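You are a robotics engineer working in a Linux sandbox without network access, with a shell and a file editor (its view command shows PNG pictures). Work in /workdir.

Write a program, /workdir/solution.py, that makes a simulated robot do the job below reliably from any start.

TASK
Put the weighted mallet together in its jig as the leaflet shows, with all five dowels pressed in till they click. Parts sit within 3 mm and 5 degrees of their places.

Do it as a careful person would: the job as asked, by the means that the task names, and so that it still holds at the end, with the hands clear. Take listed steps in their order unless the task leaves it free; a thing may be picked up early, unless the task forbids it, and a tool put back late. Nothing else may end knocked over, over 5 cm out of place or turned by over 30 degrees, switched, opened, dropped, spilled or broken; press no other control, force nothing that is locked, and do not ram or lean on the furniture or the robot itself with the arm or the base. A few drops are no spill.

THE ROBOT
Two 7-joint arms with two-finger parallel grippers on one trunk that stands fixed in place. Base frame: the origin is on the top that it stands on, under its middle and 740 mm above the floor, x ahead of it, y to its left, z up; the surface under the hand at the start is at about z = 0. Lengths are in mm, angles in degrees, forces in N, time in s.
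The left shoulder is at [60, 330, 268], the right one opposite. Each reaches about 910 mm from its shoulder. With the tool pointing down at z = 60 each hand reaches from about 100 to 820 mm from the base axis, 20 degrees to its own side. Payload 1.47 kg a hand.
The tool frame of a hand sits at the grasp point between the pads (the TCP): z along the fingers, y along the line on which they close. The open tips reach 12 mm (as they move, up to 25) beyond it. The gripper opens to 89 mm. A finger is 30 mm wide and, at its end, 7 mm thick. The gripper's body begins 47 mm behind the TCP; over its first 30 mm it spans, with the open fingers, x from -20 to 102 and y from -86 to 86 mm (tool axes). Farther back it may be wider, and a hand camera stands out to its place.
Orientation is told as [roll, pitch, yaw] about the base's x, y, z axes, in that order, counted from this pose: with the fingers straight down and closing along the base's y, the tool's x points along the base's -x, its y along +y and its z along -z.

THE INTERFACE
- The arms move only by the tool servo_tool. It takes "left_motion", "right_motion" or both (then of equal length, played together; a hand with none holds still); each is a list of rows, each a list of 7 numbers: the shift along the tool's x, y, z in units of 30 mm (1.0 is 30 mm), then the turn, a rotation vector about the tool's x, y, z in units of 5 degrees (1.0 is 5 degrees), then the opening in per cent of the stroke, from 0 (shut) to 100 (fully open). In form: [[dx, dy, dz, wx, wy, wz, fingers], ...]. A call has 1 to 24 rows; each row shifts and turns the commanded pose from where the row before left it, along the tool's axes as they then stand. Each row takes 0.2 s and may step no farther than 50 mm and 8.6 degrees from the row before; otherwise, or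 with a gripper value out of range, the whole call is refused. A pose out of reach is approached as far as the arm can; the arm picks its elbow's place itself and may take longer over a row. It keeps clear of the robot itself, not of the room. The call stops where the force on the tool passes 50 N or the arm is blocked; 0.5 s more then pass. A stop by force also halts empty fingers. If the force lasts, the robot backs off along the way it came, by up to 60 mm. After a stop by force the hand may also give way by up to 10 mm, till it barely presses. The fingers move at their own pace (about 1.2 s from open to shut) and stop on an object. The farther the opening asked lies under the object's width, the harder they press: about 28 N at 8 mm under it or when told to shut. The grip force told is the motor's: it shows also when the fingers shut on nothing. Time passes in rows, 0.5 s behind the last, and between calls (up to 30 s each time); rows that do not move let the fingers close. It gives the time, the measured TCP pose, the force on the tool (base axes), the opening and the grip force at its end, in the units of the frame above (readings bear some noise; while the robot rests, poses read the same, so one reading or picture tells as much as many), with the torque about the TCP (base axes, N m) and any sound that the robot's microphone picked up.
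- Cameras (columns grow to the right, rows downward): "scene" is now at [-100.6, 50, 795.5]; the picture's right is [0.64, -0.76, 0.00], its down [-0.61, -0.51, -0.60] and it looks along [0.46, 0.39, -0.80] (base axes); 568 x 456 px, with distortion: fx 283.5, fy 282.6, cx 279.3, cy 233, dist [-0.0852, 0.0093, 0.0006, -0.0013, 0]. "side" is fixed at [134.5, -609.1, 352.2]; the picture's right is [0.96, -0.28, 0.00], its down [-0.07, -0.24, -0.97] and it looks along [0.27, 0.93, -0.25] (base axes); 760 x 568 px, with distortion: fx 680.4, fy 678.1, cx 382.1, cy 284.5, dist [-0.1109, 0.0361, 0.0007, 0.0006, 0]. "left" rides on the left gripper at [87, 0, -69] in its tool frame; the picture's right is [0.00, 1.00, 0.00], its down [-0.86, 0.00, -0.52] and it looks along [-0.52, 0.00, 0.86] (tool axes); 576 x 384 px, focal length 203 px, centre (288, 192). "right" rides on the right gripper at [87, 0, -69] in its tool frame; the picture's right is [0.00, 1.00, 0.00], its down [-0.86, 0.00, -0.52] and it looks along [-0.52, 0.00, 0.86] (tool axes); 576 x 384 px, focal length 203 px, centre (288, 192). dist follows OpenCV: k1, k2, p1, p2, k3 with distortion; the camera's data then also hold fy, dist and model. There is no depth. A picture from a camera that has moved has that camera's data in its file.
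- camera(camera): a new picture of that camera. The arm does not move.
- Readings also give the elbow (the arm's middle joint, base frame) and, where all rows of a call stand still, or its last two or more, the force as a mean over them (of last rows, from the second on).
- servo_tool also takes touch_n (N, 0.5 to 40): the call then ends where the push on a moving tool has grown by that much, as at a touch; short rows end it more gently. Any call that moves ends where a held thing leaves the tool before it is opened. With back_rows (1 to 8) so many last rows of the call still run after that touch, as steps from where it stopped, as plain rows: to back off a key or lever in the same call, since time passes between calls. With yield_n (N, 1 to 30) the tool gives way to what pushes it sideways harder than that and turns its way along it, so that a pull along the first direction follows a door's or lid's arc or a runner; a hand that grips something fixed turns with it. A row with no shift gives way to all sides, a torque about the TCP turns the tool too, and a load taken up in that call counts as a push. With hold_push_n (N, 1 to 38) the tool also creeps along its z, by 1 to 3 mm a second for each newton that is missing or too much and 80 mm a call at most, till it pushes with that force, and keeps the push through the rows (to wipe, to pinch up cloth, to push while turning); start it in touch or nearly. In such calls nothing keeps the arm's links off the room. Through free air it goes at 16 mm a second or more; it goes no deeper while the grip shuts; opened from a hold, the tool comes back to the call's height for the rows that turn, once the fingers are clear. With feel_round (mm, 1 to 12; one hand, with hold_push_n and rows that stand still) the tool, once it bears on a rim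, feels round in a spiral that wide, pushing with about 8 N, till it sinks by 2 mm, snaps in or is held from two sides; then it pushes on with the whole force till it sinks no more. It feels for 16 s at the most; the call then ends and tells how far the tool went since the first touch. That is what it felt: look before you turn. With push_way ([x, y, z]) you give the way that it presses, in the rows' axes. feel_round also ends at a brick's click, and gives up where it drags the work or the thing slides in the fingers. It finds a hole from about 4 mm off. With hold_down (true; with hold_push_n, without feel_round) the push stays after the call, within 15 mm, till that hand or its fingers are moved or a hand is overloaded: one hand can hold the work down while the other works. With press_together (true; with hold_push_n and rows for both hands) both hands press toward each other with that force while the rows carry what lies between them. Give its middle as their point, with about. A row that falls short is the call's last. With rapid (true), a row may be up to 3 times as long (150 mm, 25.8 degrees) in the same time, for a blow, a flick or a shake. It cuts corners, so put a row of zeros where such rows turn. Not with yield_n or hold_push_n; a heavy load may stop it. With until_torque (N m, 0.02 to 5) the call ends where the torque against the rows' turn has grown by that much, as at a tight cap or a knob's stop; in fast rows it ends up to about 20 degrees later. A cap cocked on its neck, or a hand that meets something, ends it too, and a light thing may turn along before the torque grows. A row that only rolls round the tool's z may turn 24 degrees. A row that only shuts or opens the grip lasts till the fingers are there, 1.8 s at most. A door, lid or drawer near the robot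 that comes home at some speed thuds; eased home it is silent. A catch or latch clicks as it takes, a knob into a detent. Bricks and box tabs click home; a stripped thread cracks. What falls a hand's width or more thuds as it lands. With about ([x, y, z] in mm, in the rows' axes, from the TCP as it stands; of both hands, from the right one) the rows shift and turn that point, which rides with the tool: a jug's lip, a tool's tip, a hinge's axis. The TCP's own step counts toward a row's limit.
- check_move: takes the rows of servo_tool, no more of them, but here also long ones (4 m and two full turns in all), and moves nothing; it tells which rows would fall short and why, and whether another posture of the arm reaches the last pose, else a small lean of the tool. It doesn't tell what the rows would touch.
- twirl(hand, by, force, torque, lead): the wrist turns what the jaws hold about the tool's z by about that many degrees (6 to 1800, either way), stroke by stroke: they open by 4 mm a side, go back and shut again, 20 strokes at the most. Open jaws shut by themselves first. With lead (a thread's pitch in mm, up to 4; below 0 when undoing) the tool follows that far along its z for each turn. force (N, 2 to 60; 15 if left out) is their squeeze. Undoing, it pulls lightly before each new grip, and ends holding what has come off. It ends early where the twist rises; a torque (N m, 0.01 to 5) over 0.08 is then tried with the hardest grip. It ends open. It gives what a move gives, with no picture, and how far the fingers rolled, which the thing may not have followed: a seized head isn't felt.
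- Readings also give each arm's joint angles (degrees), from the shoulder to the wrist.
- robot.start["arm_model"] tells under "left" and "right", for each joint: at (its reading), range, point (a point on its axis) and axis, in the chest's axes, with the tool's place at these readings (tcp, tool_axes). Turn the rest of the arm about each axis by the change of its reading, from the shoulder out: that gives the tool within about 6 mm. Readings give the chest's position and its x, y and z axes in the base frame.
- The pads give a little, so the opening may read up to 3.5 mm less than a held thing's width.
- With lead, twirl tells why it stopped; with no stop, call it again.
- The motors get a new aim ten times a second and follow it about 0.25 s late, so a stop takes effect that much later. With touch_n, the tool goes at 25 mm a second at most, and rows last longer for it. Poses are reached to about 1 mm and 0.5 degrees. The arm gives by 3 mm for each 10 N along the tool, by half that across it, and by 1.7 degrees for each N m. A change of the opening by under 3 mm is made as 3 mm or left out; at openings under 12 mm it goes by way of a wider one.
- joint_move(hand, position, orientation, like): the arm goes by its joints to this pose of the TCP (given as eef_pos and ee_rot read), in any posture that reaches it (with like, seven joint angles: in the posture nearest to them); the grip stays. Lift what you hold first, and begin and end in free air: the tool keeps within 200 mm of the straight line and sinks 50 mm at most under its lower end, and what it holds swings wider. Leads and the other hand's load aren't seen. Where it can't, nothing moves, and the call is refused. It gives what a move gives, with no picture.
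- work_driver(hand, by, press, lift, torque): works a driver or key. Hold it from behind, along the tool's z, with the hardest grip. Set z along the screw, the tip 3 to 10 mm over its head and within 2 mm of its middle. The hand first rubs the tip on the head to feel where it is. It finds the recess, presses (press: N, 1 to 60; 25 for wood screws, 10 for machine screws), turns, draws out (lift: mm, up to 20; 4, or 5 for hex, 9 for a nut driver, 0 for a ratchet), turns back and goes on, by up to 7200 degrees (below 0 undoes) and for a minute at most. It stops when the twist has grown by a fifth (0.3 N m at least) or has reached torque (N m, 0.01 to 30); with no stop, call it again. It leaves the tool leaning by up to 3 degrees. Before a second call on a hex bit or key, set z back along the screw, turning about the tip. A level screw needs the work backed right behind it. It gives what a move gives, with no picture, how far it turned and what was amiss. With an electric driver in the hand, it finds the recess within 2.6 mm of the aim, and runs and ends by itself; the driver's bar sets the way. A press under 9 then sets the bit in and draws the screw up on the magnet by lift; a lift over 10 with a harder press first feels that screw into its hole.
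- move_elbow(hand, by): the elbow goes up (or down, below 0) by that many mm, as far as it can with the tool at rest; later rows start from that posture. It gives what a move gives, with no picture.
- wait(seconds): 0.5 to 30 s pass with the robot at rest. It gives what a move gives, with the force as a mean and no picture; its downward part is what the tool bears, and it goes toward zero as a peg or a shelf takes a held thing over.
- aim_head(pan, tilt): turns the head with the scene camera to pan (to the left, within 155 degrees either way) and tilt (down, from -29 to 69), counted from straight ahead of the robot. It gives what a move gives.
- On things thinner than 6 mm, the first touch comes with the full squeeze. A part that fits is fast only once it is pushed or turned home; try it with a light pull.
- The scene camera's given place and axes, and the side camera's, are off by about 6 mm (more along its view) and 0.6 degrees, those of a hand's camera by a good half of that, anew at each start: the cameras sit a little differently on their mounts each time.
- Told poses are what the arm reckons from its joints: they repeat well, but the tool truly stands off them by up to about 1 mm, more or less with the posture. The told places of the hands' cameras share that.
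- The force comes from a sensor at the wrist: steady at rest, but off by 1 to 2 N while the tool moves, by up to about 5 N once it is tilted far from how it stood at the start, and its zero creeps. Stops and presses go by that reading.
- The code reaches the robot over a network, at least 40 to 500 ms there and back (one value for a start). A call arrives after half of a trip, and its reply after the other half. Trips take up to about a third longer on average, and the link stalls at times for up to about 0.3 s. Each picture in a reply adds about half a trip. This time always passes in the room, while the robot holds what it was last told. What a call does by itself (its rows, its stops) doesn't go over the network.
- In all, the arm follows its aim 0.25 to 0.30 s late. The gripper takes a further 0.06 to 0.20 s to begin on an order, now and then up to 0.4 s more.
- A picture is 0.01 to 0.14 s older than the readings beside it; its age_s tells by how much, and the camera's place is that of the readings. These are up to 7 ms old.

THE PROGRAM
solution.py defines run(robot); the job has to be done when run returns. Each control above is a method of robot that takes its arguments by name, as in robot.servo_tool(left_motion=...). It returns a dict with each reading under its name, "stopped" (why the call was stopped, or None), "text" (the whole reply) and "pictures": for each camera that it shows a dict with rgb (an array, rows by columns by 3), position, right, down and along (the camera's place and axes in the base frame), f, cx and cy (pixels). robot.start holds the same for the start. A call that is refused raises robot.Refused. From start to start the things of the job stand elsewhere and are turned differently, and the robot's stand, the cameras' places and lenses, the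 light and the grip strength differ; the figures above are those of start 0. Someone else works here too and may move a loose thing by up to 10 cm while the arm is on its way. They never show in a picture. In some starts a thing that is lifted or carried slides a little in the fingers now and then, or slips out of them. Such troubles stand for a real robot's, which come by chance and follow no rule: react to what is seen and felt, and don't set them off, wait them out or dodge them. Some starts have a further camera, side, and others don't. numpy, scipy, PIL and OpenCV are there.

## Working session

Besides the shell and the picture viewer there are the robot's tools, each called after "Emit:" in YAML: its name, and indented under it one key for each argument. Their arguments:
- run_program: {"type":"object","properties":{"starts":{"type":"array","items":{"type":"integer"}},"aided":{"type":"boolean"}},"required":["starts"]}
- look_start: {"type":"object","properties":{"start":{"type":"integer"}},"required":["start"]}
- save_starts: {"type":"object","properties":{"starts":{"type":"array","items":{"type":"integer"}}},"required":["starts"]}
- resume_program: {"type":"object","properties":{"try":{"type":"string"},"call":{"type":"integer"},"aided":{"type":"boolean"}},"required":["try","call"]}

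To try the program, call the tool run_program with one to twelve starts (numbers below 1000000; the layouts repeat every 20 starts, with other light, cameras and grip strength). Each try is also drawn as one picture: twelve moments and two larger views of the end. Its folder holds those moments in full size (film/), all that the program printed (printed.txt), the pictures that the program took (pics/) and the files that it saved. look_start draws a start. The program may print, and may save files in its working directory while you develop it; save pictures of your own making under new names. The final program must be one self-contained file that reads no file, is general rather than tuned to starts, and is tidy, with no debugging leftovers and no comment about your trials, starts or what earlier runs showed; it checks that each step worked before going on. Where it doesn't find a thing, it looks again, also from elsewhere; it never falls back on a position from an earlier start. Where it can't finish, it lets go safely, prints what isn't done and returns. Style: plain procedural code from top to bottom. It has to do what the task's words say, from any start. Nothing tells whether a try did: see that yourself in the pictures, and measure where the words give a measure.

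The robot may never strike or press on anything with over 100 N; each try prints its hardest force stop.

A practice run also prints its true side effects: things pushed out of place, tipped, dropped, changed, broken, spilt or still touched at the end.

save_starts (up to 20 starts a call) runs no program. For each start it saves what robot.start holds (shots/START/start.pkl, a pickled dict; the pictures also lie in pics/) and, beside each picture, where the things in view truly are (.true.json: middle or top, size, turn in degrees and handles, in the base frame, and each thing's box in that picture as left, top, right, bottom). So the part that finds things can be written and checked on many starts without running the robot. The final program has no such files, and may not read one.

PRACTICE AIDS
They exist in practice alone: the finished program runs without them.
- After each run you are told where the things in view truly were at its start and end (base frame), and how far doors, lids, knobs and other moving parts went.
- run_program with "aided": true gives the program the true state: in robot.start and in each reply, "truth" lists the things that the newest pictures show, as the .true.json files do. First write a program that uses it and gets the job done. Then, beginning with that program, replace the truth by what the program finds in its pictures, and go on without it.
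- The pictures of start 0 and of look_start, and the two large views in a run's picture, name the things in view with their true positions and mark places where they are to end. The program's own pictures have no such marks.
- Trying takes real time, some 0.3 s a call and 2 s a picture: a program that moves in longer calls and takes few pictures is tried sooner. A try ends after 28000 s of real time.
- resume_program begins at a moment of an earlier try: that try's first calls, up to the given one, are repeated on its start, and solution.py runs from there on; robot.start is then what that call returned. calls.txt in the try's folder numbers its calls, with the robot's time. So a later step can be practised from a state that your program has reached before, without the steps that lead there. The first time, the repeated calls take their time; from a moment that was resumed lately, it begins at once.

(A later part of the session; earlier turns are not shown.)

View /workdir/v/a.png

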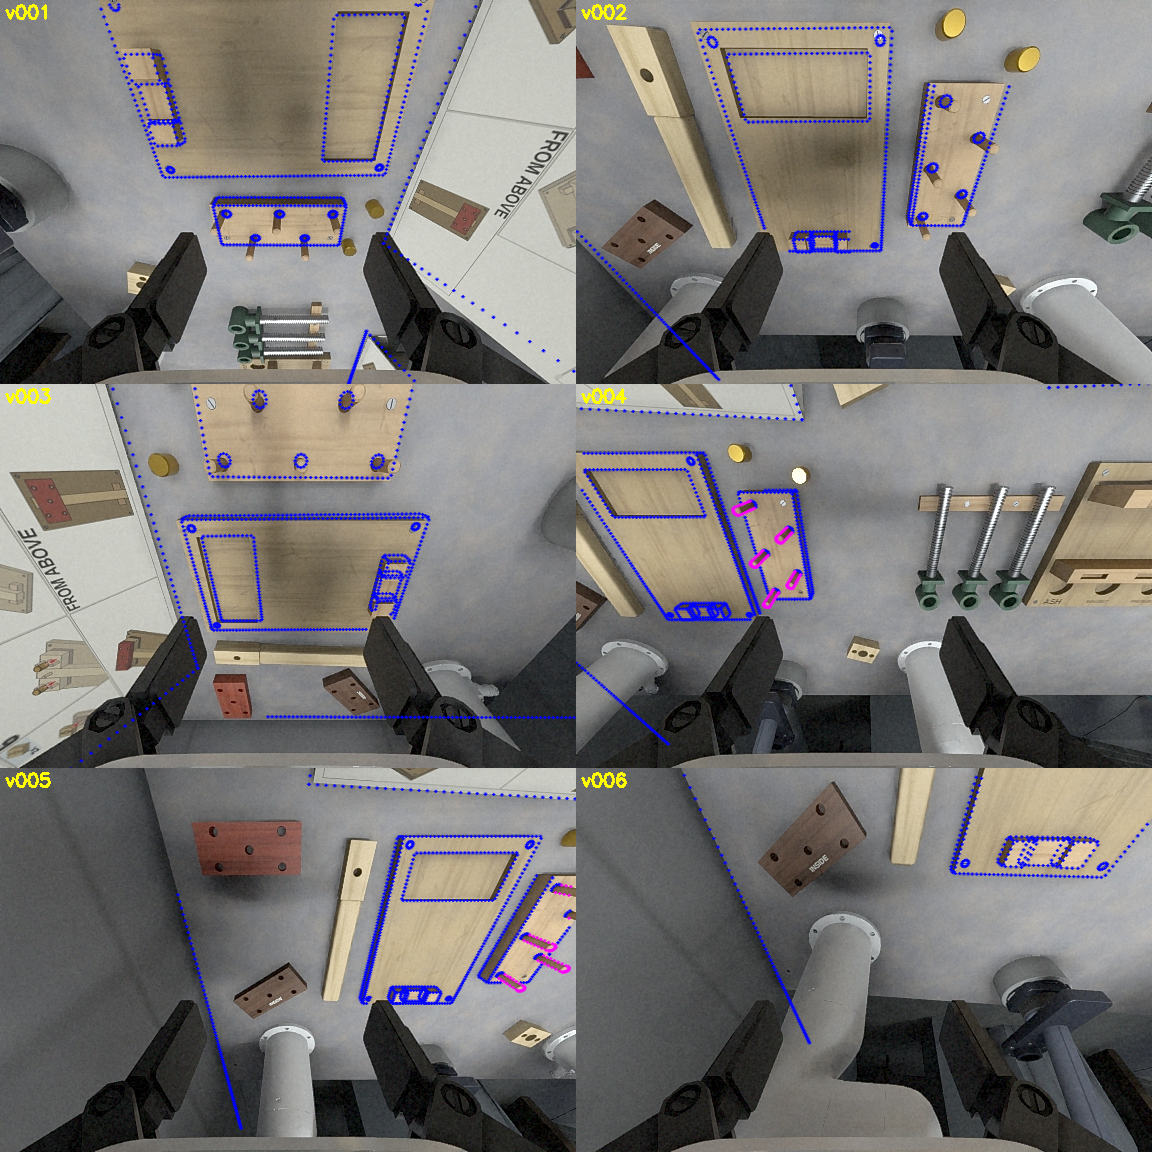

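```bash
cd /workdir; wc -l src/*.py; cat mk.sh; cat src/p1.py
```

```text
  392 src/p1.py
  462 src/p2.py
  256 src/p3.py
  447 src/p4.py
  102 src/tail.py
   31 src/x_drop.py
   40 src/x_flip.py
    1 src/x_loud.py
 1731 total
#!/bin/sh
# mk.sh [extra files]: dev build;  mk.sh final: clean build
cd /workdir
if [ "$1" = final ]; then cat src/p1.py src/p2.py src/p3.py src/p4.py > solution.py; else cat src/p1.py src/p2.py src/p3.py src/p4.py src/tail.py "$@" > solution.py; fi
python -m py_compile solution.py && wc -l solution.py
"""Puts the weighted mallet together in its jig.

The left hand assembles; the right hand only fetches what the left cannot reach. Parts are
found and measured by fitting their edges in the pictures of the hand cameras.
Poses are 4x4 matrices in the base frame, lengths are in mm and angles in degrees.
"""
import itertools
import math

import cv2
import numpy as np
from scipy import fft, ndimage
from scipy.sparse.csgraph import dijkstra
from scipy.spatial import ConvexHull
from scipy.spatial.transform import Rotation

# ---------------------------------------------------------------- The kit and the room

DOWEL_HOLES = [(-19.5, 41), (-19.5, -41), (0, 0), (19.5, 41), (19.5, -41)]
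RACK_HOLES = [(-72, 22), (-36, -22), (0, 22), (36, -22), (72, 22)]
CHEEK = dict(boxes=[(-29, 29, -65, 65, 0, 18)], holes=[(x, y, 5.2) for x, y in DOWEL_HOLES],
             period=180, grips=[(0, 58, 0)])

# A thing's frame lies in its underside and is turned as the thing sits in the jig.
# boxes: x0, x1, y0, y1, z0, z1; holes: x, y, radius, in the top of the first box;
# pocket: half its width and length, and its floor; period: the turn that leaves the thing the same;
# turns: how a fixture may stand; grips: closing axis, width, x of the best hold;
# hue: log(red / green) and log(green / blue) against the table's, and their spreads.
KINDS = {
    'jig': dict(boxes=[(-225, 48, -85, 85, 0, 16), (-210, -185, -17.5, 17.5, 16, 26),
                       (-210, -185, 17.5, 40, 16, 32), (-210, -185, -40, -17.5, 16, 32)],
                holes=[(x, y, 3.7) for x in (-213, 39) for y in (-75, 75)], pocket=(30, 66, 8),
                turns=(-15, 15), hue=(0.14, 0.29, 0.08, 0.1)),
    'rack': dict(boxes=[(-88, 88, -36, 36, 0, 20)], holes=[(x, y, 5.5) for x, y in RACK_HOLES],
                 turns=(-15, 15), hue=(0.18, 0.29, 0.08, 0.1)),
    'marked cheek': dict(CHEEK, hue=(0.25, 0.18, 0.1, 0.08)),
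    'red cheek': dict(CHEEK, hue=(0.66, 0.2, 0.18, 0.12)),
    'handle': dict(boxes=[(-35.5, 35.5, -16, 16, 0, 22), (-224, -35.5, -16, 16, 0, 22)], holes=[(0, 0, 5.5)],
                   bevels=[0, 5], period=360, grips=[(1, 32, -88)], hue=(0.11, 0.27, 0.08, 0.1)),
    'block': dict(boxes=[(-29, 29, -24, 24, 0, 22)], holes=[(-19.5, 0, 5.5), (0, 0, 10.5), (19.5, 0, 5.5)],
                  period=180, grips=[(0, 58, 0), (1, 48, 0)], hue=(0.11, 0.28, 0.08, 0.1)),
    'weight': dict(boxes=[(-10, 10, -10, 10, 0, 21)], radius=10, chamfer=1.5, holes=[(0, 0, 8.7)],
                   hue=(0.24, 1.03, 0.13, 0.35)),
    'dowel': dict(boxes=[(-5, 5, -5, 5, 0, 54)], radius=5, chamfer=1.5, hue=(0.24, 0.36, 0.09, 0.11)),
    'leaflet': dict(boxes=[(0, 150, -215, 215, 0, 330)]),
    'wall': dict(boxes=[(-1500, 1500, 0, 300, -100, 1500)]),
    'column': dict(boxes=[(-52, 52, -52, 52, 0, 200), (-64, 64, -64, 64, 0, 16)], radius=52),
    'trunk': dict(boxes=[(-45, 45, -45, 45, 0, 900)], radius=45),
}
LEAFLET_LEAN = 36
LOOSE_PARTS = ['marked cheek', 'red cheek', 'handle', 'block', 'block', 'weight', 'weight']

# The leaflet's steps: the part, its x and y in the jig, and the heights of its underside
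# when seated, where it first meets the work, and where the fingers let it go.
STEPS = ([('marked cheek', 0, 0, 8, 16, 12)]
         + [('dowel', x, y, 12, 26, 17) for x, y in DOWEL_HOLES]
         + [('handle', 0, 0, 26, 66, 26)]
         + [('block', 0, y, 26, 66, 26) for y in (41, -41)]
         + [('weight', 0, y, 26, 48, 40) for y in (41, -41)]
         + [('red cheek', 0, 0, 48, 66, 48)])

SHOULDERS = {'left': np.array([60.0, 330.0, 268.0]), 'right': np.array([60.0, -330.0, 268.0])}
STROKE = 88.7
CARRY_HEIGHT = 82
CLUTTER_HEIGHT = 45
SURE = 0.3
CERTAIN = 0.45

robot_state = {}
things = []
chance = np.random.default_rng(0)


class Trouble(Exception):
    """Something did not go as it should; the step can be tried again."""


class Refusal(Trouble):
    """A move cannot be made; nothing has gone wrong by it."""


# ---------------------------------------------------------------- Geometry

def shift(x=0.0, y=0.0, z=0.0):
    pose = np.eye(4)
    pose[:3, 3] = x, y, z
    return pose


def turn(x=0.0, y=0.0, z=0.0):
    """The pose that turns by this rotation vector."""
    pose = np.eye(4)
    pose[:3, :3] = cv2.Rodrigues(np.radians([x, y, z]))[0]
    return pose


def inverse(pose):
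    back = np.eye(4)
    back[:3, :3] = pose[:3, :3].T
    back[:3, 3] = -pose[:3, 3] @ pose[:3, :3]
    return back


def carried(pose, points):
    return np.asarray(points, float) @ pose[:3, :3].T + pose[:3, 3]


def unit(vectors):
    return vectors / (np.linalg.norm(vectors, axis=-1, keepdims=True) + 1e-12)


def angle_between(a, b):
    return math.degrees(math.acos(np.clip(unit(np.asarray(a, float)) @ unit(np.asarray(b, float)), -1, 1)))


def turn_between(a, b):
    """The rotation vector from pose a to pose b, in the axes of a."""
    return Rotation.from_matrix(a[:3, :3].T @ b[:3, :3]).as_rotvec(degrees=True)


def tilt_of(pose):
    return angle_between(pose[:3, 2], (0, 0, 1))


def heading_of(vector):
    return math.degrees(math.atan2(vector[1], vector[0]))


FINGERS_DOWN = turn(y=180)


def pointing_down(heading):
    """The fingers straight down, with the camera on the side of this heading."""
    return turn(z=heading + 180) @ FINGERS_DOWN


def box_corners(box):
    return np.array(list(itertools.product(box[0:2], box[2:4], box[4:6])), float)


def box_skin(box, spacing):
    """Points all over the faces of a box."""
    ticks = [np.linspace(a, b, max(2, math.ceil((b - a) / spacing) + 1)) for a, b in zip(box[0::2], box[1::2])]
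    points = np.array(list(itertools.product(*ticks)))
    return points[(np.isclose(points, box[0::2]) | np.isclose(points, box[1::2])).any(1)]


def is_round(thing):
    return 'radius' in KINDS[thing['kind']]


def body_corners(kind):
    """The corners of each convex body of a kind."""
    spec = KINDS[kind]
    if 'radius' in spec:
        radius, chamfer, height = spec['radius'], spec['chamfer'], spec['boxes'][0][5]
        rings = [(radius - chamfer, 0), (radius, chamfer), (radius, height - chamfer), (radius - chamfer, height)]
        angles = np.radians(np.arange(0, 360, 18))
        return [np.array([(r * math.cos(a), r * math.sin(a), z) for r, z in rings for a in angles])]
    bodies = []
    for box, bevel in itertools.zip_longest(spec['boxes'], spec.get('bevels', []), fillvalue=0):
        narrow = np.add(box, (0, 0, bevel, -bevel, 0, 0))
        low = np.add(box, (0, 0, 0, 0, bevel, -bevel))
        bodies.append(np.unique(np.vstack([box_corners(narrow), box_corners(low)]), axis=0))
    return bodies


def edge_samples(a, b, normal_a, normal_b):
    count = max(1, round(np.linalg.norm(b - a) / 5))
    return [np.r_[a + (b - a) * (i + 0.5) / count, unit(b - a), normal_a, normal_b] for i in range(count)]


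def model_edges(kind):
    """Rows of points on a kind's edges: place, direction, and the normals of the two faces."""
    spec, rows = KINDS[kind], []
    for corners in body_corners(kind):
        hull = ConvexHull(corners)
        normals = hull.equations[:, :3]
        for i, neighbours in enumerate(hull.neighbors):
            for j in neighbours:
                if j > i and normals[i] @ normals[j] < 0.999:
                    a, b = corners[np.intersect1d(hull.simplices[i], hull.simplices[j])]
                    rows += edge_samples(a, b, normals[i], normals[j])
    top, up, down = spec['boxes'][0][5], (0, 0, 1), (0, 0, -1)
    for x, y, radius in spec.get('holes', []):
        for a in np.linspace(0, 2 * np.pi, 12 if radius < 8 else 20, endpoint=False):
            c, s = math.cos(a), math.sin(a)
            rows.append(np.r_[x + radius * c, y + radius * s, top, -s, c, 0, up, down])
    if 'pocket' in spec:
        x, y, _ = spec['pocket']
        rim = np.array([(x, y, top), (-x, y, top), (-x, -y, top), (x, -y, top)], float)
        for a, b in zip(rim, np.roll(rim, 1, axis=0)):
            rows += edge_samples(a, b, up, down)
    return np.array(rows)


def prepare_models():
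    for kind, spec in KINDS.items():
        if 'hue' in spec:
            spec['edges'] = model_edges(kind)
            spec['corners'] = np.vstack(body_corners(kind))
            spec['middle'] = (spec['corners'].min(0) + spec['corners'].max(0)) / 2
            spec['skin'] = np.vstack([box_skin(box, 10) for box in spec['boxes']])
            if 'radius' in spec:
                ring = [turn(z=a)[:2, 0] * spec['radius'] for a in range(0, 360, 45)]
                spec['skin'] = np.array([(x, y, z) for x, y in ring for z in np.linspace(0, spec['boxes'][0][5], 7)])


def resting_pose(kind, stance):
    """The pose of a thing that is turned by stance and rests with its middle over the origin."""
    pose = stance @ shift(*-KINDS[kind]['middle'])
    return shift(z=-carried(pose, KINDS[kind]['corners'])[:, 2].min()) @ pose


def middle_of(thing):
    return carried(thing['pose'], KINDS[thing['kind']]['middle'])


def foot_of(thing):
    return carried(thing['pose'], KINDS[thing['kind']]['corners'])[:, 2].min()


def all_of(kind):
    return [thing for thing in things if thing['kind'] == kind]


def others_than(*left_out):
    return [thing for thing in things if all(thing is not out for out in left_out) and not thing.get('lost')]


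def hollow_boxes(spec):
    """The boxes of a kind, with its pocket left free."""
    if 'pocket' not in spec:
        return spec['boxes']
    (x0, x1, y0, y1, z0, z1), (x, y, floor) = spec['boxes'][0], spec['pocket']
    return [(x0, -x, y0, y1, z0, z1), (x, x1, y0, y1, z0, z1), (x0, x1, y0, -y, z0, z1), (x0, x1, y, y1, z0, z1),
            (x0, x1, y0, y1, z0, floor)] + spec['boxes'][1:]


def solids_of(chosen):
    """The boxes of these things: frames that map points into them, half sizes, corner radii."""
    frames, halves, radii = [], [], []
    for thing in chosen:
        spec = KINDS[thing['kind']]
        for box in thing.get('boxes') or hollow_boxes(spec):
            low, high = np.array(box[0::2], float), np.array(box[1::2], float)
            frames.append(inverse(thing['pose'] @ shift(*(low + high) / 2)))
            halves.append((high - low) / 2)
            radii.append(spec.get('radius', 0.0))
    return np.reshape(frames, (-1, 4, 4)), np.reshape(halves, (-1, 3)), np.array(radii, float)


def corner_distance(a, b):
    """How far a point is outside a square corner, from how far it is beyond each of its sides."""
    return np.sqrt(np.maximum(a, 0) ** 2 + np.maximum(b, 0) ** 2) + np.minimum(np.maximum(a, b), 0)


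def solid_distances(points, solids):
    """For each solid, the distances of the points from it."""
    frames, halves, radii = solids
    x, y, z = (np.abs(frames[:, :3, :3] @ points.T + frames[:, :3, 3:]) - halves[..., None]).transpose(1, 0, 2)
    sideways = corner_distance(x + radii[:, None], y + radii[:, None]) - radii[:, None]
    return corner_distance(sideways, z)


def solids_near(solids, point, reach):
    near = solid_distances(np.array([point]), solids)[:, 0] < reach
    return tuple(part[near] for part in solids)


def clearances(points, solids):
    """How far each point is from the nearest solid or the table."""
    return np.vstack([solid_distances(points, solids), points[:, 2]]).min(0)


# ---------------------------------------------------------------- The shape and reach of the arms

def fingertip(gap):
    """How far the tips stand beyond the TCP at this opening."""
    return -29.9 + math.sqrt(55 ** 2 - ((gap - 17) / 2) ** 2)


def finger_boxes(gap, grow=0.0):
    """Pads, knuckles and links of both fingers, widened outward by grow."""
    tip, boxes = fingertip(gap), []
    for thickness, start, end in ((7.5, 0, 16), (13, 16, 37), (22, 37, 52), (42, 52, 110)):
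        inner, outer = gap / 2, gap / 2 + thickness + grow
        for y0, y1 in ((inner, outer), (-outer, -inner)):
            boxes.append((-15 - grow, 15 + grow, y0, y1, tip - end, tip - start))
    return boxes


def hand_points(gap, grow=0.0):
    """Points all over the gripper and its camera, in the tool frame."""
    known, key = robot_state['hand points'], (round(gap), grow)
    if key not in known:
        body = [(-24, 24, -56, 56, -80, -47), (-39, 39, -56, 56, -180, -80), (39, 103, -25, 25, -115, -66)]
        fingers = finger_boxes(gap, grow)
        known[key] = np.vstack([box_skin(box, 6) for box in fingers[:4]]
                               + [box_skin(box, 12) for box in fingers[4:6]]
                               + [box_skin(box, 22) for box in fingers[6:] + body])
    return known[key]


def forward(hand, joints):
    """The tool's pose at these joint angles, and a point and the axis of each joint."""
    model = robot_state['model'][hand]
    rotation, offset, points, axes = np.eye(3), np.array([0, 0, SHOULDERS[hand][2]]), [], []
    for point, axis, change in zip(model['point'], model['axis'], np.radians(joints - model['at'])):
        points.append(rotation @ point + offset)
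        axes.append(rotation @ axis)
        rotation = rotation @ cv2.Rodrigues(axis * change)[0]
        offset = points[-1] - rotation @ point
    tool = shift(*(rotation @ model['tcp'] + offset))
    tool[:3, :3] = rotation @ model['tool_axes'].T
    return tool, np.array(points), np.array(axes)


def solve_joints(hand, tool, seed):
    """Joint angles near the seed that give this pose with the seed's third joint, or None."""
    joints, free = np.array(seed, float), [0, 1, 3, 4, 5, 6]
    for _ in range(30):
        now, points, axes = forward(hand, joints)
        error = np.r_[(tool[:3, 3] - now[:3, 3]) / 300, cv2.Rodrigues(tool[:3, :3] @ now[:3, :3].T)[0][:, 0]]
        if np.abs(error).max() < 3e-4:
            joints = (joints + 180) % 360 - 180
            return joints if within_limits(hand, joints) else None
        jacobian = np.vstack([np.cross(axes, now[:3, 3] - points).T / 300, axes.T])[:, free]
        step = jacobian.T @ np.linalg.solve(jacobian @ jacobian.T + 1e-4 * np.eye(6), error)
        joints[free] += np.degrees(step) * min(1, 0.5 / np.abs(step).max())
    return None


def within_limits(hand, joints):
    """Whether the joints are in their ranges, with the upper arm well away from the trunk."""
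    low, high = robot_state['model'][hand]['range'].T
    return np.all((joints > low + 2.5) & (joints < high - 2.5)) and abs(joints[0]) < 130 and joints[1] > -74


def arm_balls(hand, joints):
    """The tool's pose, and the centres and radii of balls that cover the arm from the shoulder on."""
    tool, points, axes = forward(hand, joints)
    shoulder, elbow, wrist = points[1] - 68 * axes[1], points[3] + 75 * axes[3], points[5]
    centres = [points[1], shoulder, *np.linspace(shoulder, points[2], 4)[1:], points[3],
               *np.linspace(elbow, wrist, 5), wrist - 60 * axes[5], points[6], points[6] + 60 * tool[:3, 2]]
    return tool, np.array(centres), np.array([58] * 5 + [55] * 3 + [48] * 4 + [45] * 2)


def obstacles_for(hand, *left_out):
    """The solids of all things and of the other arm."""
    other = 'right' if hand == 'left' else 'left'
    tool, centres, radii = arm_balls(other, joints_of(other))
    links = [dict(kind='trunk', pose=shift(*centre), boxes=[(-r, r) * 3]) for centre, r in zip(centres, radii)]
    gripper = dict(kind='wall', pose=tool, boxes=[(-40, 103, -88, 88, -180, 25)])
    return solids_of(others_than(*left_out) + links + [gripper])


def arm_clearance(hand, joints, solids):
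    """How far the arm is from the solids, and its wrist from its own shoulder."""
    _, centres, radii = arm_balls(hand, joints)
    own = np.linalg.norm(centres[:3, None] - centres[None, -4:], axis=2) - radii[:3, None] - radii[None, -4:]
    return min((clearances(centres[2:], solids) - radii[2:]).min(), own.min() + 15)


def side_of(joints):
    """Whether the wrist is upright (0) or turned over to one side (1 or -1). A held thing bars a change of that."""
    return int(np.sign(joints[4])) if abs(joints[4]) > 90 else 0


def keeps_side(joints, wrist):
    return 98 < wrist * joints[4] < 168 if wrist else abs(joints[4]) < 82


def posture_for(hand, tools, solids, wrist):
    """Joint angles for the last of these poses, in a posture that reaches all of them safely; or None."""
    reach = max(np.linalg.norm(carried(tool, (0, 0, -247)) - SHOULDERS[hand]) for tool in tools)
    if reach > 700:
        return None
    side = -1 if hand == 'left' else 1
    bearing = heading_of(carried(tools[0], (0, 0, -247)) - SHOULDERS[hand])
    roll = side * (bearing - heading_of(tools[0][:3, 1]) - 90)
    for swivel in (25, -25, 0, 40, -40, 55, -55, 75, -75) if wrist else (0, 20, -20, 40, -40, 60, -60, 80, -80):
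        joints = np.array([side * bearing - swivel, -10, swivel, 135, 0, 50, roll], float)
        if wrist:
            joints += (0, -10, 0, 20, 180, -90, 180)
        for tool in tools:
            joints = solve_joints(hand, tool, joints)
            if joints is None or not keeps_side(joints, wrist) or arm_clearance(hand, joints, solids) < 25:
                break
        else:
            return joints
    return None
```

```bash
cd /workdir; cat src/p2.py
```

```text
# ---------------------------------------------------------------- Moving

def reading(hand, name):
    return np.array(robot_state['reading'][f'{hand}_{name}'], float)


def joints_of(hand):
    return reading(hand, 'joint angles')


def gap_of(hand):
    return float(reading(hand, 'finger_gap'))


def tool_of(hand):
    tool = shift(*reading(hand, 'eef_pos'))
    tool[:3, :3] = Rotation.from_euler('xyz', reading(hand, 'ee_rot'), degrees=True).as_matrix()
    return tool @ FINGERS_DOWN


def load_of(hand):
    """What this hand holds: the thing, its pose in the tool frame and its width; or None."""
    return robot_state['load'].get(hand)


def call(control, **arguments):
    """Uses a control and keeps its readings; a held thing moves along, and its loss is a Trouble."""
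    robot = robot_state['robot']
    try:
        reply = getattr(robot, control)(**arguments)
    except robot.Refused as refusal:
        raise Refusal(f'{control} was refused: {refusal}') from None
    robot_state['reading'] = reply
    robot_state['clicks'] += any(sound in str(reply.get('heard')) for sound in ('snap', 'click'))
    stopped = reply['stopped'] or ''
    for hand, load in list(robot_state['load'].items()):
        thing = load['thing']
        thing['pose'] = tool_of(hand) @ load['grip']
        if 'left the tool' in stopped or abs(gap_of(hand) - load['width']) > 4:
            del robot_state['load'][hand]
            thing['lost'] = True
            robot_state['aim'][hand] = tool_of(hand)
            raise Trouble(f"the {thing['kind']} slipped out of the fingers")
    return stopped


def glide(hand, target, stride=20.0, touch=None):
    """Moves the tool along a straight line; says whether it was stopped on the way."""
    start = robot_state['aim'][hand]
    way, rotation = target[:3, 3] - start[:3, 3], turn_between(start, target)
    count = max(1, math.ceil(np.linalg.norm(way) / stride), math.ceil(np.linalg.norm(rotation) / 5))
    rows = [[*(way @ (start @ turn(*rotation * i / count))[:3, :3] / count / 30), *(rotation / count / 5),
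             robot_state['opening'][hand]] for i in range(count)]
    robot_state['aim'][hand] = target
    for first in range(0, count, 24):
        options = {f'{hand}_motion': np.array(rows[first:first + 24]).tolist()}
        if touch:
            options['touch_n'] = touch
        stopped = call('servo_tool', **options)
        if stopped:
            aim = tool_of(hand)
            if "row's line" in stopped:
                share = (aim[:3, 3] - start[:3, 3]) @ way / (way @ way + 1e-9)
                aim = shift(*way * share) @ start @ turn(*rotation * np.clip(share, 0, 1))
            robot_state['aim'][hand] = aim
            return True
    return False


def set_gap(hand, gap):
    robot_state['opening'][hand] = float(np.clip(100 * gap / STROKE, 0, 100))
    glide(hand, robot_state['aim'][hand])


def outline_of(hand):
    """Points on the hand and on what it holds, in the tool frame."""
    points, load = hand_points(gap_of(hand)), load_of(hand)
    return np.vstack([points, carried(load['grip'], KINDS[load['thing']['kind']]['skin'])]) if load else points


def surroundings(hand):
    return obstacles_for(hand, *[load['thing'] for load in robot_state['load'].values()])


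def raised(tool, outline, height=CARRY_HEIGHT):
    """This pose, lifted till the lowest point of the outline is at least at that height."""
    return shift(z=max(0.0, height - carried(tool, outline)[:, 2].min())) @ tool


def rise(hand, height=CARRY_HEIGHT):
    aim = robot_state['aim'][hand]
    target = raised(aim, outline_of(hand), height)
    if target[2, 3] > aim[2, 3] + 2 and glide(hand, target):
        raise Trouble('the hand was stopped on its way up')


def room_left(hand, joints, outline, solids):
    """The clearances of the arm and of the hand with its load, on the way through free air."""
    tool = forward(hand, joints)[0]
    points = carried(tool, outline)
    free = clearances(points, solids_near(solids, tool[:3, 3], 330)).min()
    return np.array([arm_clearance(hand, joints, solids), min(free, points[:, 2].min() - CLUTTER_HEIGHT)])


def route(hand, goal):
    """Joint angles to pass through, so that the arm gets to the goal clear of everything."""
    start, outline, solids = joints_of(hand), outline_of(hand), surroundings(hand)
    at_ends = np.minimum(room_left(hand, start, outline, solids), room_left(hand, goal, outline, solids))
    needed = np.minimum((25, 12), at_ends - 3)

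    def clear(a, b):
        shares = np.linspace(0, 1, int(np.abs(b - a).max() / 2.5) + 3)[1:-1]
        return all((room_left(hand, a + (b - a) * share, outline, solids) >= needed).all()
                   for share in chance.permutation(shares))

    if clear(start, goal):
        return [goal]
    nodes = [start, goal]
    for spread in np.linspace(0.1, 1.5, 400):
        node = start + (goal - start) * chance.uniform(-0.1, 1.1) + chance.normal(0, spread, 7) * (25, 20, 25, 20, 20, 20, 0)
        if load_of(hand) and not keeps_side(node, side_of(start)):
            continue
        if (within_limits(hand, node) and forward(hand, node)[0][2, 2] < -0.4
                and (room_left(hand, node, outline, solids) >= (30, 15)).all()):
            nodes.append(node)
    nodes = np.array(nodes)
    lengths = np.linalg.norm((nodes[:, None] - nodes[None]) * (1, 1.5, 1, 1, 0.6, 0.6, 0.3), axis=2) + 25
    checked = set()
    for _ in range(600):
        before = dijkstra(lengths, indices=1, return_predecessors=True)[1]
        if before[0] < 0:
            break
        path = [0]
        while path[-1] != 1:
            path.append(before[path[-1]])
        for a, b in zip(path, path[1:]):
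            if (a, b) not in checked and not clear(nodes[a], nodes[b]):
                lengths[a, b] = lengths[b, a] = np.inf
                break
            checked.add((a, b))
        else:
            return list(nodes[path[1:]])
    raise Refusal('there is no free way for the arm')


def swing(hand, joints, tool):
    """Moves by the joints, in pieces so short that the robot makes no detours of its own."""
    start = joints_of(hand)
    count = math.ceil(np.abs((joints - start) / (50, 35, 50, 35, 60, 40, 200)).max() + 1e-6)
    for like in np.linspace(start, joints, count + 1)[1:]:
        pose = tool if np.allclose(like, joints) else forward(hand, like)[0]
        angles = Rotation.from_matrix((pose @ FINGERS_DOWN)[:3, :3]).as_euler('xyz', degrees=True)
        stopped = call('joint_move', hand=hand, position=pose[:3, 3].tolist(), orientation=angles.tolist(),
                       like=like.tolist())
        robot_state['aim'][hand] = tool_of(hand) if stopped else pose
        if stopped:
            raise Trouble(f'the arm was stopped on its way: {stopped}')


def travel(hand, target, posture):
    """Takes the tool to a pose in free air."""
    if posture is None:
        raise Refusal('a place is out of reach')
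    rise(hand)
    for joints in route(hand, posture)[:-1]:
        swing(hand, joints, forward(hand, joints)[0])
    swing(hand, posture, target)


def park(hand):
    """Takes the arm out of the other's way, with its camera looking ahead."""
    side = 1 if hand == 'left' else -1
    for x, y in ((320, 420), (340, 330), (330, 260)):
        target = shift(x, side * y, 320) @ turn(z=-35 * side) @ FINGERS_DOWN
        if np.linalg.norm(tool_of(hand)[:3, 3] - target[:3, 3]) < 5:
            return
        posture = posture_for(hand, [target], surroundings(hand), 0)
        if posture is not None:
            travel(hand, target, posture)
            return


def push_down(hand, lowest, force, at_rest):
    """Pushes straight down until a click, that height of the TCP or that force over the one at rest.

    Under load the arm also gives way sideways, which would tilt and wedge the work, so
    the aim is led against that, step by step.
    """
    line, clicks = tool_of(hand), robot_state['clicks']
    for _ in range(25):
        aim, now, push = robot_state['aim'][hand], tool_of(hand)[:3, 3], reading(hand, 'contact_force') - at_rest
        if now[2] <= lowest or push[2] > force or robot_state['clicks'] > clicks:
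            break
        lead = (aim[:3, 3] - now + 0.12 * push)[:2] * (1 + 3 / max(push[2], 6))
        if glide(hand, shift(*line[:2, 3] + np.clip(lead, -9, 9) - aim[:2, 3], -1.5) @ aim):
            break
    glide(hand, shift(z=tool_of(hand)[2, 3] - line[2, 3]) @ line)


# ---------------------------------------------------------------- Seeing

NOMINAL_MOUNT = shift(86.7, 0, -69.5) @ turn(y=-31.14) @ turn(z=90)


def hues_of(rgb):
    """log(red / green), log(green / blue) and the log of the brightness at each pixel."""
    logs = np.log(cv2.GaussianBlur(rgb, (0, 0), 1.0) + 6)
    return np.dstack([logs[..., 0] - logs[..., 1], logs[..., 1] - logs[..., 2], logs.mean(2)])


def grey_of(hues):
    """The hue that this camera gives the grey table."""
    pixels = hues[:220].reshape(-1, 3)
    pixels = pixels[pixels[:, 2] > np.percentile(pixels[:, 2], 15), :2]
    grey = np.array([0.04, 0.0])
    for reach in (0.2, 0.12, 0.07, 0.05):
        near = np.linalg.norm(pixels - grey, axis=1) < reach
        grey = np.median(pixels[near], axis=0) if near.any() else grey
    return np.r_[grey, 0].astype(np.float32)


def view_from(hand, picture):
    rgb = np.asarray(picture['rgb'], np.float32)
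    hues = hues_of(rgb)
    red, green, blue = cv2.split(cv2.GaussianBlur(rgb, (0, 0), 1.0))
    shades = np.dstack([cv2.GaussianBlur(rgb.mean(2), (0, 0), 0.65), 1.3 * (red - green), 1.3 * (green - blue)])
    grey = robot_state['grey'].setdefault(hand, grey_of(hues))
    return dict(hand=hand, tool=tool_of(hand), gap=gap_of(hand), shades=shades, hues=hues - grey,
                focal=picture['f'], centre=np.array([picture['cx'], picture['cy']]) - 0.5)


def look(hand):
    call('wait', seconds=0.5)
    return view_from(hand, robot_state['robot'].camera(camera=hand)['pictures'][hand])


def camera_of(view):
    return view['tool'] @ robot_state['mount'][view['hand']]


def project(view, points):
    """The pixels of these points, and their depths."""
    local = carried(inverse(camera_of(view)), points)
    depth = np.maximum(local[..., 2], 1.0)
    return local[..., :2] / depth[..., None] * view['focal'] + view['centre'], depth


def sample(image, pixels, interpolation=cv2.INTER_LINEAR):
    pixels = np.clip(pixels, -10, 1000).astype(np.float32)
    return cv2.remap(image, pixels[..., 0], pixels[..., 1], interpolation, borderMode=cv2.BORDER_REPLICATE)


def open_pixels(view):
    """1 where the picture shows neither its own border nor the gripper, else 0."""
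    mask = np.zeros(view['shades'].shape[:2], np.float32)
    mask[4:-4, 4:-4] = 1
    for box in finger_boxes(view['gap']) + [(-40, 24, -56, 56, -75, -47)]:
        corners = box_corners(box)
        corners[:, 2] = np.maximum(corners[:, 2], -75)
        pixels = project(view, carried(view['tool'], corners))[0]
        cv2.fillConvexPoly(mask, cv2.convexHull(np.round(pixels).astype(np.int32)), 0)
    return mask


def in_sight(view, points, blockers):
    """Which of the points are in the picture and hidden neither by the gripper nor by these solids."""
    if not len(points):
        return np.zeros(0, bool)
    frames, halves, _ = blockers
    eye = camera_of(view)[:3, 3]
    starts = (points + 2.5 * unit(eye - points)) @ frames[:, :3, :3].transpose(0, 2, 1) + frames[:, None, :3, 3]
    ways = (frames[:, :3, :3] @ eye + frames[:, :3, 3])[:, None] - starts
    ways = np.where(np.abs(ways) < 1e-9, 1e-9, ways)
    a, b = (halves[:, None] - starts) / ways, (-halves[:, None] - starts) / ways
    hidden = (np.maximum(np.minimum(a, b).max(2), 0) < np.minimum(np.maximum(a, b).min(2), 1)).any(0)
    pixels, depth = project(view, points)
    return ~hidden & (depth > 30) & (sample(open_pixels(view), pixels[None])[0] > 0.99)


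def edges_facing(kind, pose, eye):
    """The places and directions of the edges that show from this point: outlines and sharp creases."""
    edges = KINDS[kind]['edges']
    toward = unit(carried(inverse(pose), eye) - edges[:, :3])
    a, b = (toward * edges[:, 6:9]).sum(1), (toward * edges[:, 9:12]).sum(1)
    sharp = (edges[:, 6:9] * edges[:, 9:12]).sum(1) < 0.3
    more, less = np.maximum(a, b), np.minimum(a, b)
    shown = np.where(sharp, (more > 0.12) & ((less < 0.02) | (less > 0.12)), (more > 1e-3) & (less <= 1e-3))
    return carried(pose, edges[shown, :3]), edges[shown, 3:6] @ pose[:3, :3].T


def trace_edges(thing, view, width, blockers):
    """Looks for the thing's edges up to width pixels from where they should be.

    Gives the points in sight, their normals in the picture, the offsets found and how clear they are.
    """
    points, directions = edges_facing(thing['kind'], thing['pose'], camera_of(view)[:3, 3])
    seen = in_sight(view, points, blockers)
    if not seen.any():
        return np.zeros((0, 3)), np.zeros((0, 2)), np.zeros(0), np.zeros(0)
    points, directions = points[seen], directions[seen]
    pixels = project(view, points)[0]
    along = unit(project(view, points + 0.1 * directions)[0] - pixels)
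    normals = along[:, ::-1] * (1, -1)
    steps = np.arange(-width - 1, width + 1.01, 0.5)
    lines = pixels[:, None] + steps[None, :, None] * normals[:, None]
    left, middle, right = (sample(view['shades'], lines + side * along[:, None], cv2.INTER_CUBIC) for side in (-1, 0, 1))
    mean = (left + middle + right) / 3
    across = np.linalg.norm(mean[:, 2:] - mean[:, :-2], axis=2)
    lengthwise = np.linalg.norm(right - left, axis=2)[:, 2:-2] / 2
    before, at, after, steps = across[:, :-2], across[:, 1:-1], across[:, 2:], steps[2:-2]
    clear = at ** 2 / (at ** 2 + 4 * lengthwise ** 2 + 9) * ((at >= before) & (at > after))
    rows, best = np.arange(len(points)), (clear * at ** 0.3 * np.exp(-0.5 * (steps / width) ** 2)).argmax(1)
    before, at, after = before[rows, best], at[rows, best], after[rows, best]
    offsets = steps[best] + np.clip(0.25 * (before - after) / np.minimum(before - 2 * at + after, -1e-6), -0.3, 0.3)
    return points, normals, offsets, clear[rows, best]


def blockers_of(thing):
    return solids_near(solids_of(others_than(thing)), middle_of(thing), 300)


def fit(entries, views, widths=(6, 4, 2.5, 1.5, 1.5), mount=None, focus=None):
    """Moves things till their edges lie on those in the pictures.

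    Each entry is a thing, the axes in which it may move, and how far it is likely to be off along and
    about them. With mount (six such figures) the camera's place on the hand is fitted too.
    With a focus, the edges near that point count most.
    """
    slack = np.concatenate([entry[2] for entry in entries] + [mount or (0,) * 6]) * np.tile(
        np.r_[1, 1, 1, np.radians([1, 1, 1])], len(entries) + 1)
    moved = np.zeros(len(slack))
    blockers = [blockers_of(entry[0]) for entry in entries]
    for width in widths:
        rows, offsets, weights = [], [], []
        for (number, (thing, axes, _)), view in itertools.product(enumerate(entries), views):
            points, normals, found, clear = trace_edges(thing, view, width, blockers[number])
            camera = camera_of(view)
            local = carried(inverse(camera), points)
            slope = np.c_[normals, -(normals * local[:, :2]).sum(1) / local[:, 2]] * view['focal'] / local[:, 2:]
            in_world = slope @ camera[:3, :3].T
            block = np.zeros((len(points), len(slack)))
            block[:, 6 * number:6 * number + 6] = np.c_[in_world @ axes, np.cross(points - middle_of(thing), in_world) @ axes]
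            block[:, -6:] = -np.c_[slope, np.cross(local, slope)]
            rows.append(block * slack)
            offsets.append(found)
            near = 1 / (1 + ((points - focus) ** 2).sum(1) / 60 ** 2) if focus is not None else 1
            weights.append(near * clear ** 2)
        rows, offsets, weights = np.vstack(rows), np.concatenate(offsets), np.concatenate(weights)
        step = np.zeros(len(slack))
        for scale in (1.0, 0.5, 0.3, 0.3):
            robust = 2 * weights / (1 + ((offsets - rows @ step) / (scale * width)) ** 2)
            step = np.linalg.solve(rows.T @ (rows * robust[:, None]) + np.eye(len(slack)), rows.T @ (robust * offsets) - moved)
        moved += step
        step = (step * slack).reshape(-1, 6)
        for (thing, axes, _), change in zip(entries, step):
            middle = middle_of(thing)
            thing['pose'] = (shift(*middle + axes @ change[:3]) @ turn(*np.degrees(axes @ change[3:]))
                             @ shift(*-middle) @ thing['pose'])
        if mount:
            hand = views[0]['hand']
            robot_state['mount'][hand] = robot_state['mount'][hand] @ shift(*step[-1, :3]) @ turn(*np.degrees(step[-1, 3:]))


def flat(thing, reach, spin):
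    """An entry for fit: the thing slides and turns on what it lies on."""
    still = is_round(thing) and abs(thing['pose'][2, 2]) > 0.9
    return thing, np.eye(3), (reach, reach, 0, 0, 0, 0 if still else spin)


def likeness(kind, hues):
    u, v, spread_u, spread_v = KINDS[kind]['hue']
    return np.exp(-0.5 * (((hues[..., 0] - u) / spread_u) ** 2 + ((hues[..., 1] - v) / spread_v) ** 2))


def with_known_edges(views):
    """The views, each with a mask of the edges that the known things account for."""
    marked = []
    for view in views:
        mask = np.zeros(view['shades'].shape[:2], np.uint8)
        for thing in others_than():
            if 'edges' in KINDS[thing['kind']]:
                points, directions = edges_facing(thing['kind'], thing['pose'], camera_of(view)[:3, 3])
                seen = in_sight(view, points, blockers_of(thing))
                ends = project(view, np.stack([points - 2.5 * directions, points + 2.5 * directions], 1)[seen])[0]
                cv2.polylines(mask, list(np.round(ends).astype(np.int32)), False, 1, 4)
        marked.append(dict(view, known=mask.astype(np.float32)))
    return marked


def support(thing, views):
    """How well the pictures bear the thing out, by its edges and by its colour: each from 0 to 1."""
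    blockers, middle = blockers_of(thing), middle_of(thing)
    edges, colours = np.array([0.0, 1e-9]), np.array([0.0, 1e-9])
    for view in views:
        weight = (200 / np.linalg.norm(camera_of(view)[:3, 3] - middle)) ** 3
        points, _, offsets, clear = trace_edges(thing, view, 2, blockers)
        if len(points):
            new = 1 - sample(view['known'], project(view, points)[0][None])[0] if 'known' in view else np.ones(len(points))
            edges += weight * np.array([(new * clear * np.exp(-0.5 * (offsets / 0.9) ** 2)).sum(), (0.4 + 0.6 * new).sum() + 3])
            inner = np.vstack([points + unit(middle - points) * depth for depth in (3, 6)])
            alike = likeness(thing['kind'], sample(view['hues'], project(view, inner)[0][None])[0])
            colours += weight * np.array([alike.sum(), len(alike)])
    return edges[0] / edges[1], colours[0] / colours[1]


def plan_view(views, plane, reach, pitch):
    """For each view: its shades and hues on a square of this plane, how much each cell counts and which are new."""
    ticks = np.arange(-reach, reach + pitch, pitch)
    grid = np.dstack([*np.meshgrid(ticks, ticks, indexing='ij'), np.zeros((len(ticks),) * 2)])
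    points = carried(plane, grid)
    for view in views:
        pixels, depth = project(view, points)
        toward = camera_of(view)[:3, 3] - points
        distance = np.linalg.norm(toward, axis=2)
        weight = (sample(open_pixels(view), pixels) > 0.99) * (depth > 30) * (
            200 * np.maximum(toward @ plane[:3, 2], 0) / distance ** 2) ** 2
        weight = cv2.erode(weight.astype(np.float32), np.ones((5, 5), np.uint8))
        new = 1 - sample(view['known'], pixels) if 'known' in view else 1
        yield sample(view['shades'], pixels), sample(view['hues'], pixels), weight, new


def best_matches(field, pattern, spins, pitch, gain, count):
    """Slides and turns a pattern (x, y, value) over a field; gives scores with poses in the field's plane."""
    size = len(field)
    padded = fft.next_fast_len(size + int(np.abs(pattern[0]).max() * 1.1 / pitch))
    spectrum = fft.fft2(field.astype(np.complex64), (padded, padded))
    best, best_spin = np.full(field.shape, -1.0, np.float32), np.zeros(field.shape)
    for spin in spins:
        cells = np.round(pattern[0] @ turn(z=spin)[:2, :2].T / pitch).astype(int)
        kernel = np.zeros((padded, padded), np.complex64)
        twist = np.exp(2j * math.radians(spin)) if np.iscomplexobj(pattern[1]) else 1
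        np.add.at(kernel, (cells[:, 0], cells[:, 1]), pattern[1] * twist / len(cells))
        score = fft.ifft2(spectrum * np.conj(fft.fft2(kernel)))[:size, :size].real * gain
        best_spin[score > best] = spin
        best = np.maximum(best, score)
    peaks = np.argwhere(best == ndimage.maximum_filter(best, int(12 / pitch) * 2 + 1))
    peaks = peaks[np.argsort(-best[peaks[:, 0], peaks[:, 1]])[:count]]
    return [(best[i, j], shift((i - size // 2) * pitch, (j - size // 2) * pitch) @ turn(z=best_spin[i, j])) for i, j in peaks]


def search(kind, views, ground, stance, reach, count=4):
    """Scores and poses at which a thing of this kind, turned by stance, may rest on the ground plane."""
    spec = KINDS[kind]
    resting = resting_pose(kind, stance)
    points, directions = edges_facing(kind, resting, (0, 0, 1e6))
    height, size = np.median(points[:, 2]), np.linalg.norm(points[:, :2], axis=1).max()
    pitch = 1.5 if size < 50 else 2.0
    reach = pitch * math.ceil((reach + size) / pitch)
    edges, colour, total = 0, 0, 1e-6
    for shades, hues, weight, new in plan_view(views, ground @ shift(z=height), reach, pitch):
        slopes = (cv2.Sobel(shades, cv2.CV_32F, 0, 1) + 1j * cv2.Sobel(shades, cv2.CV_32F, 1, 0)) / 8
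        edges = edges + weight * new * (slopes ** 2).sum(2) / ((np.abs(slopes) ** 2).sum(2) + 25)
        colour, total = colour + weight * likeness(kind, hues), total + weight
    gain = np.sqrt(cv2.GaussianBlur(colour / total, (0, 0), min(size, 35) / 2 / pitch))
    normals = (directions[:, 1] - 1j * directions[:, 0]) ** 2
    turns = spec.get('turns', (0, 1 if 'radius' in spec and tilt_of(stance) < 1 else 180))
    spins = np.arange(*turns, min(8, 200 / size))
    matches = best_matches(edges / total, (points[:, :2], normals), spins, pitch, gain, count)
    flips = (0, 180) if kind == 'handle' else (0, 45, 90, 135) if kind == 'weight' and len(spins) > 1 else (0,)
    return [(score, ground @ pose @ turn(z=flip) @ resting) for score, pose in matches for flip in flips if score > 0.12]
```

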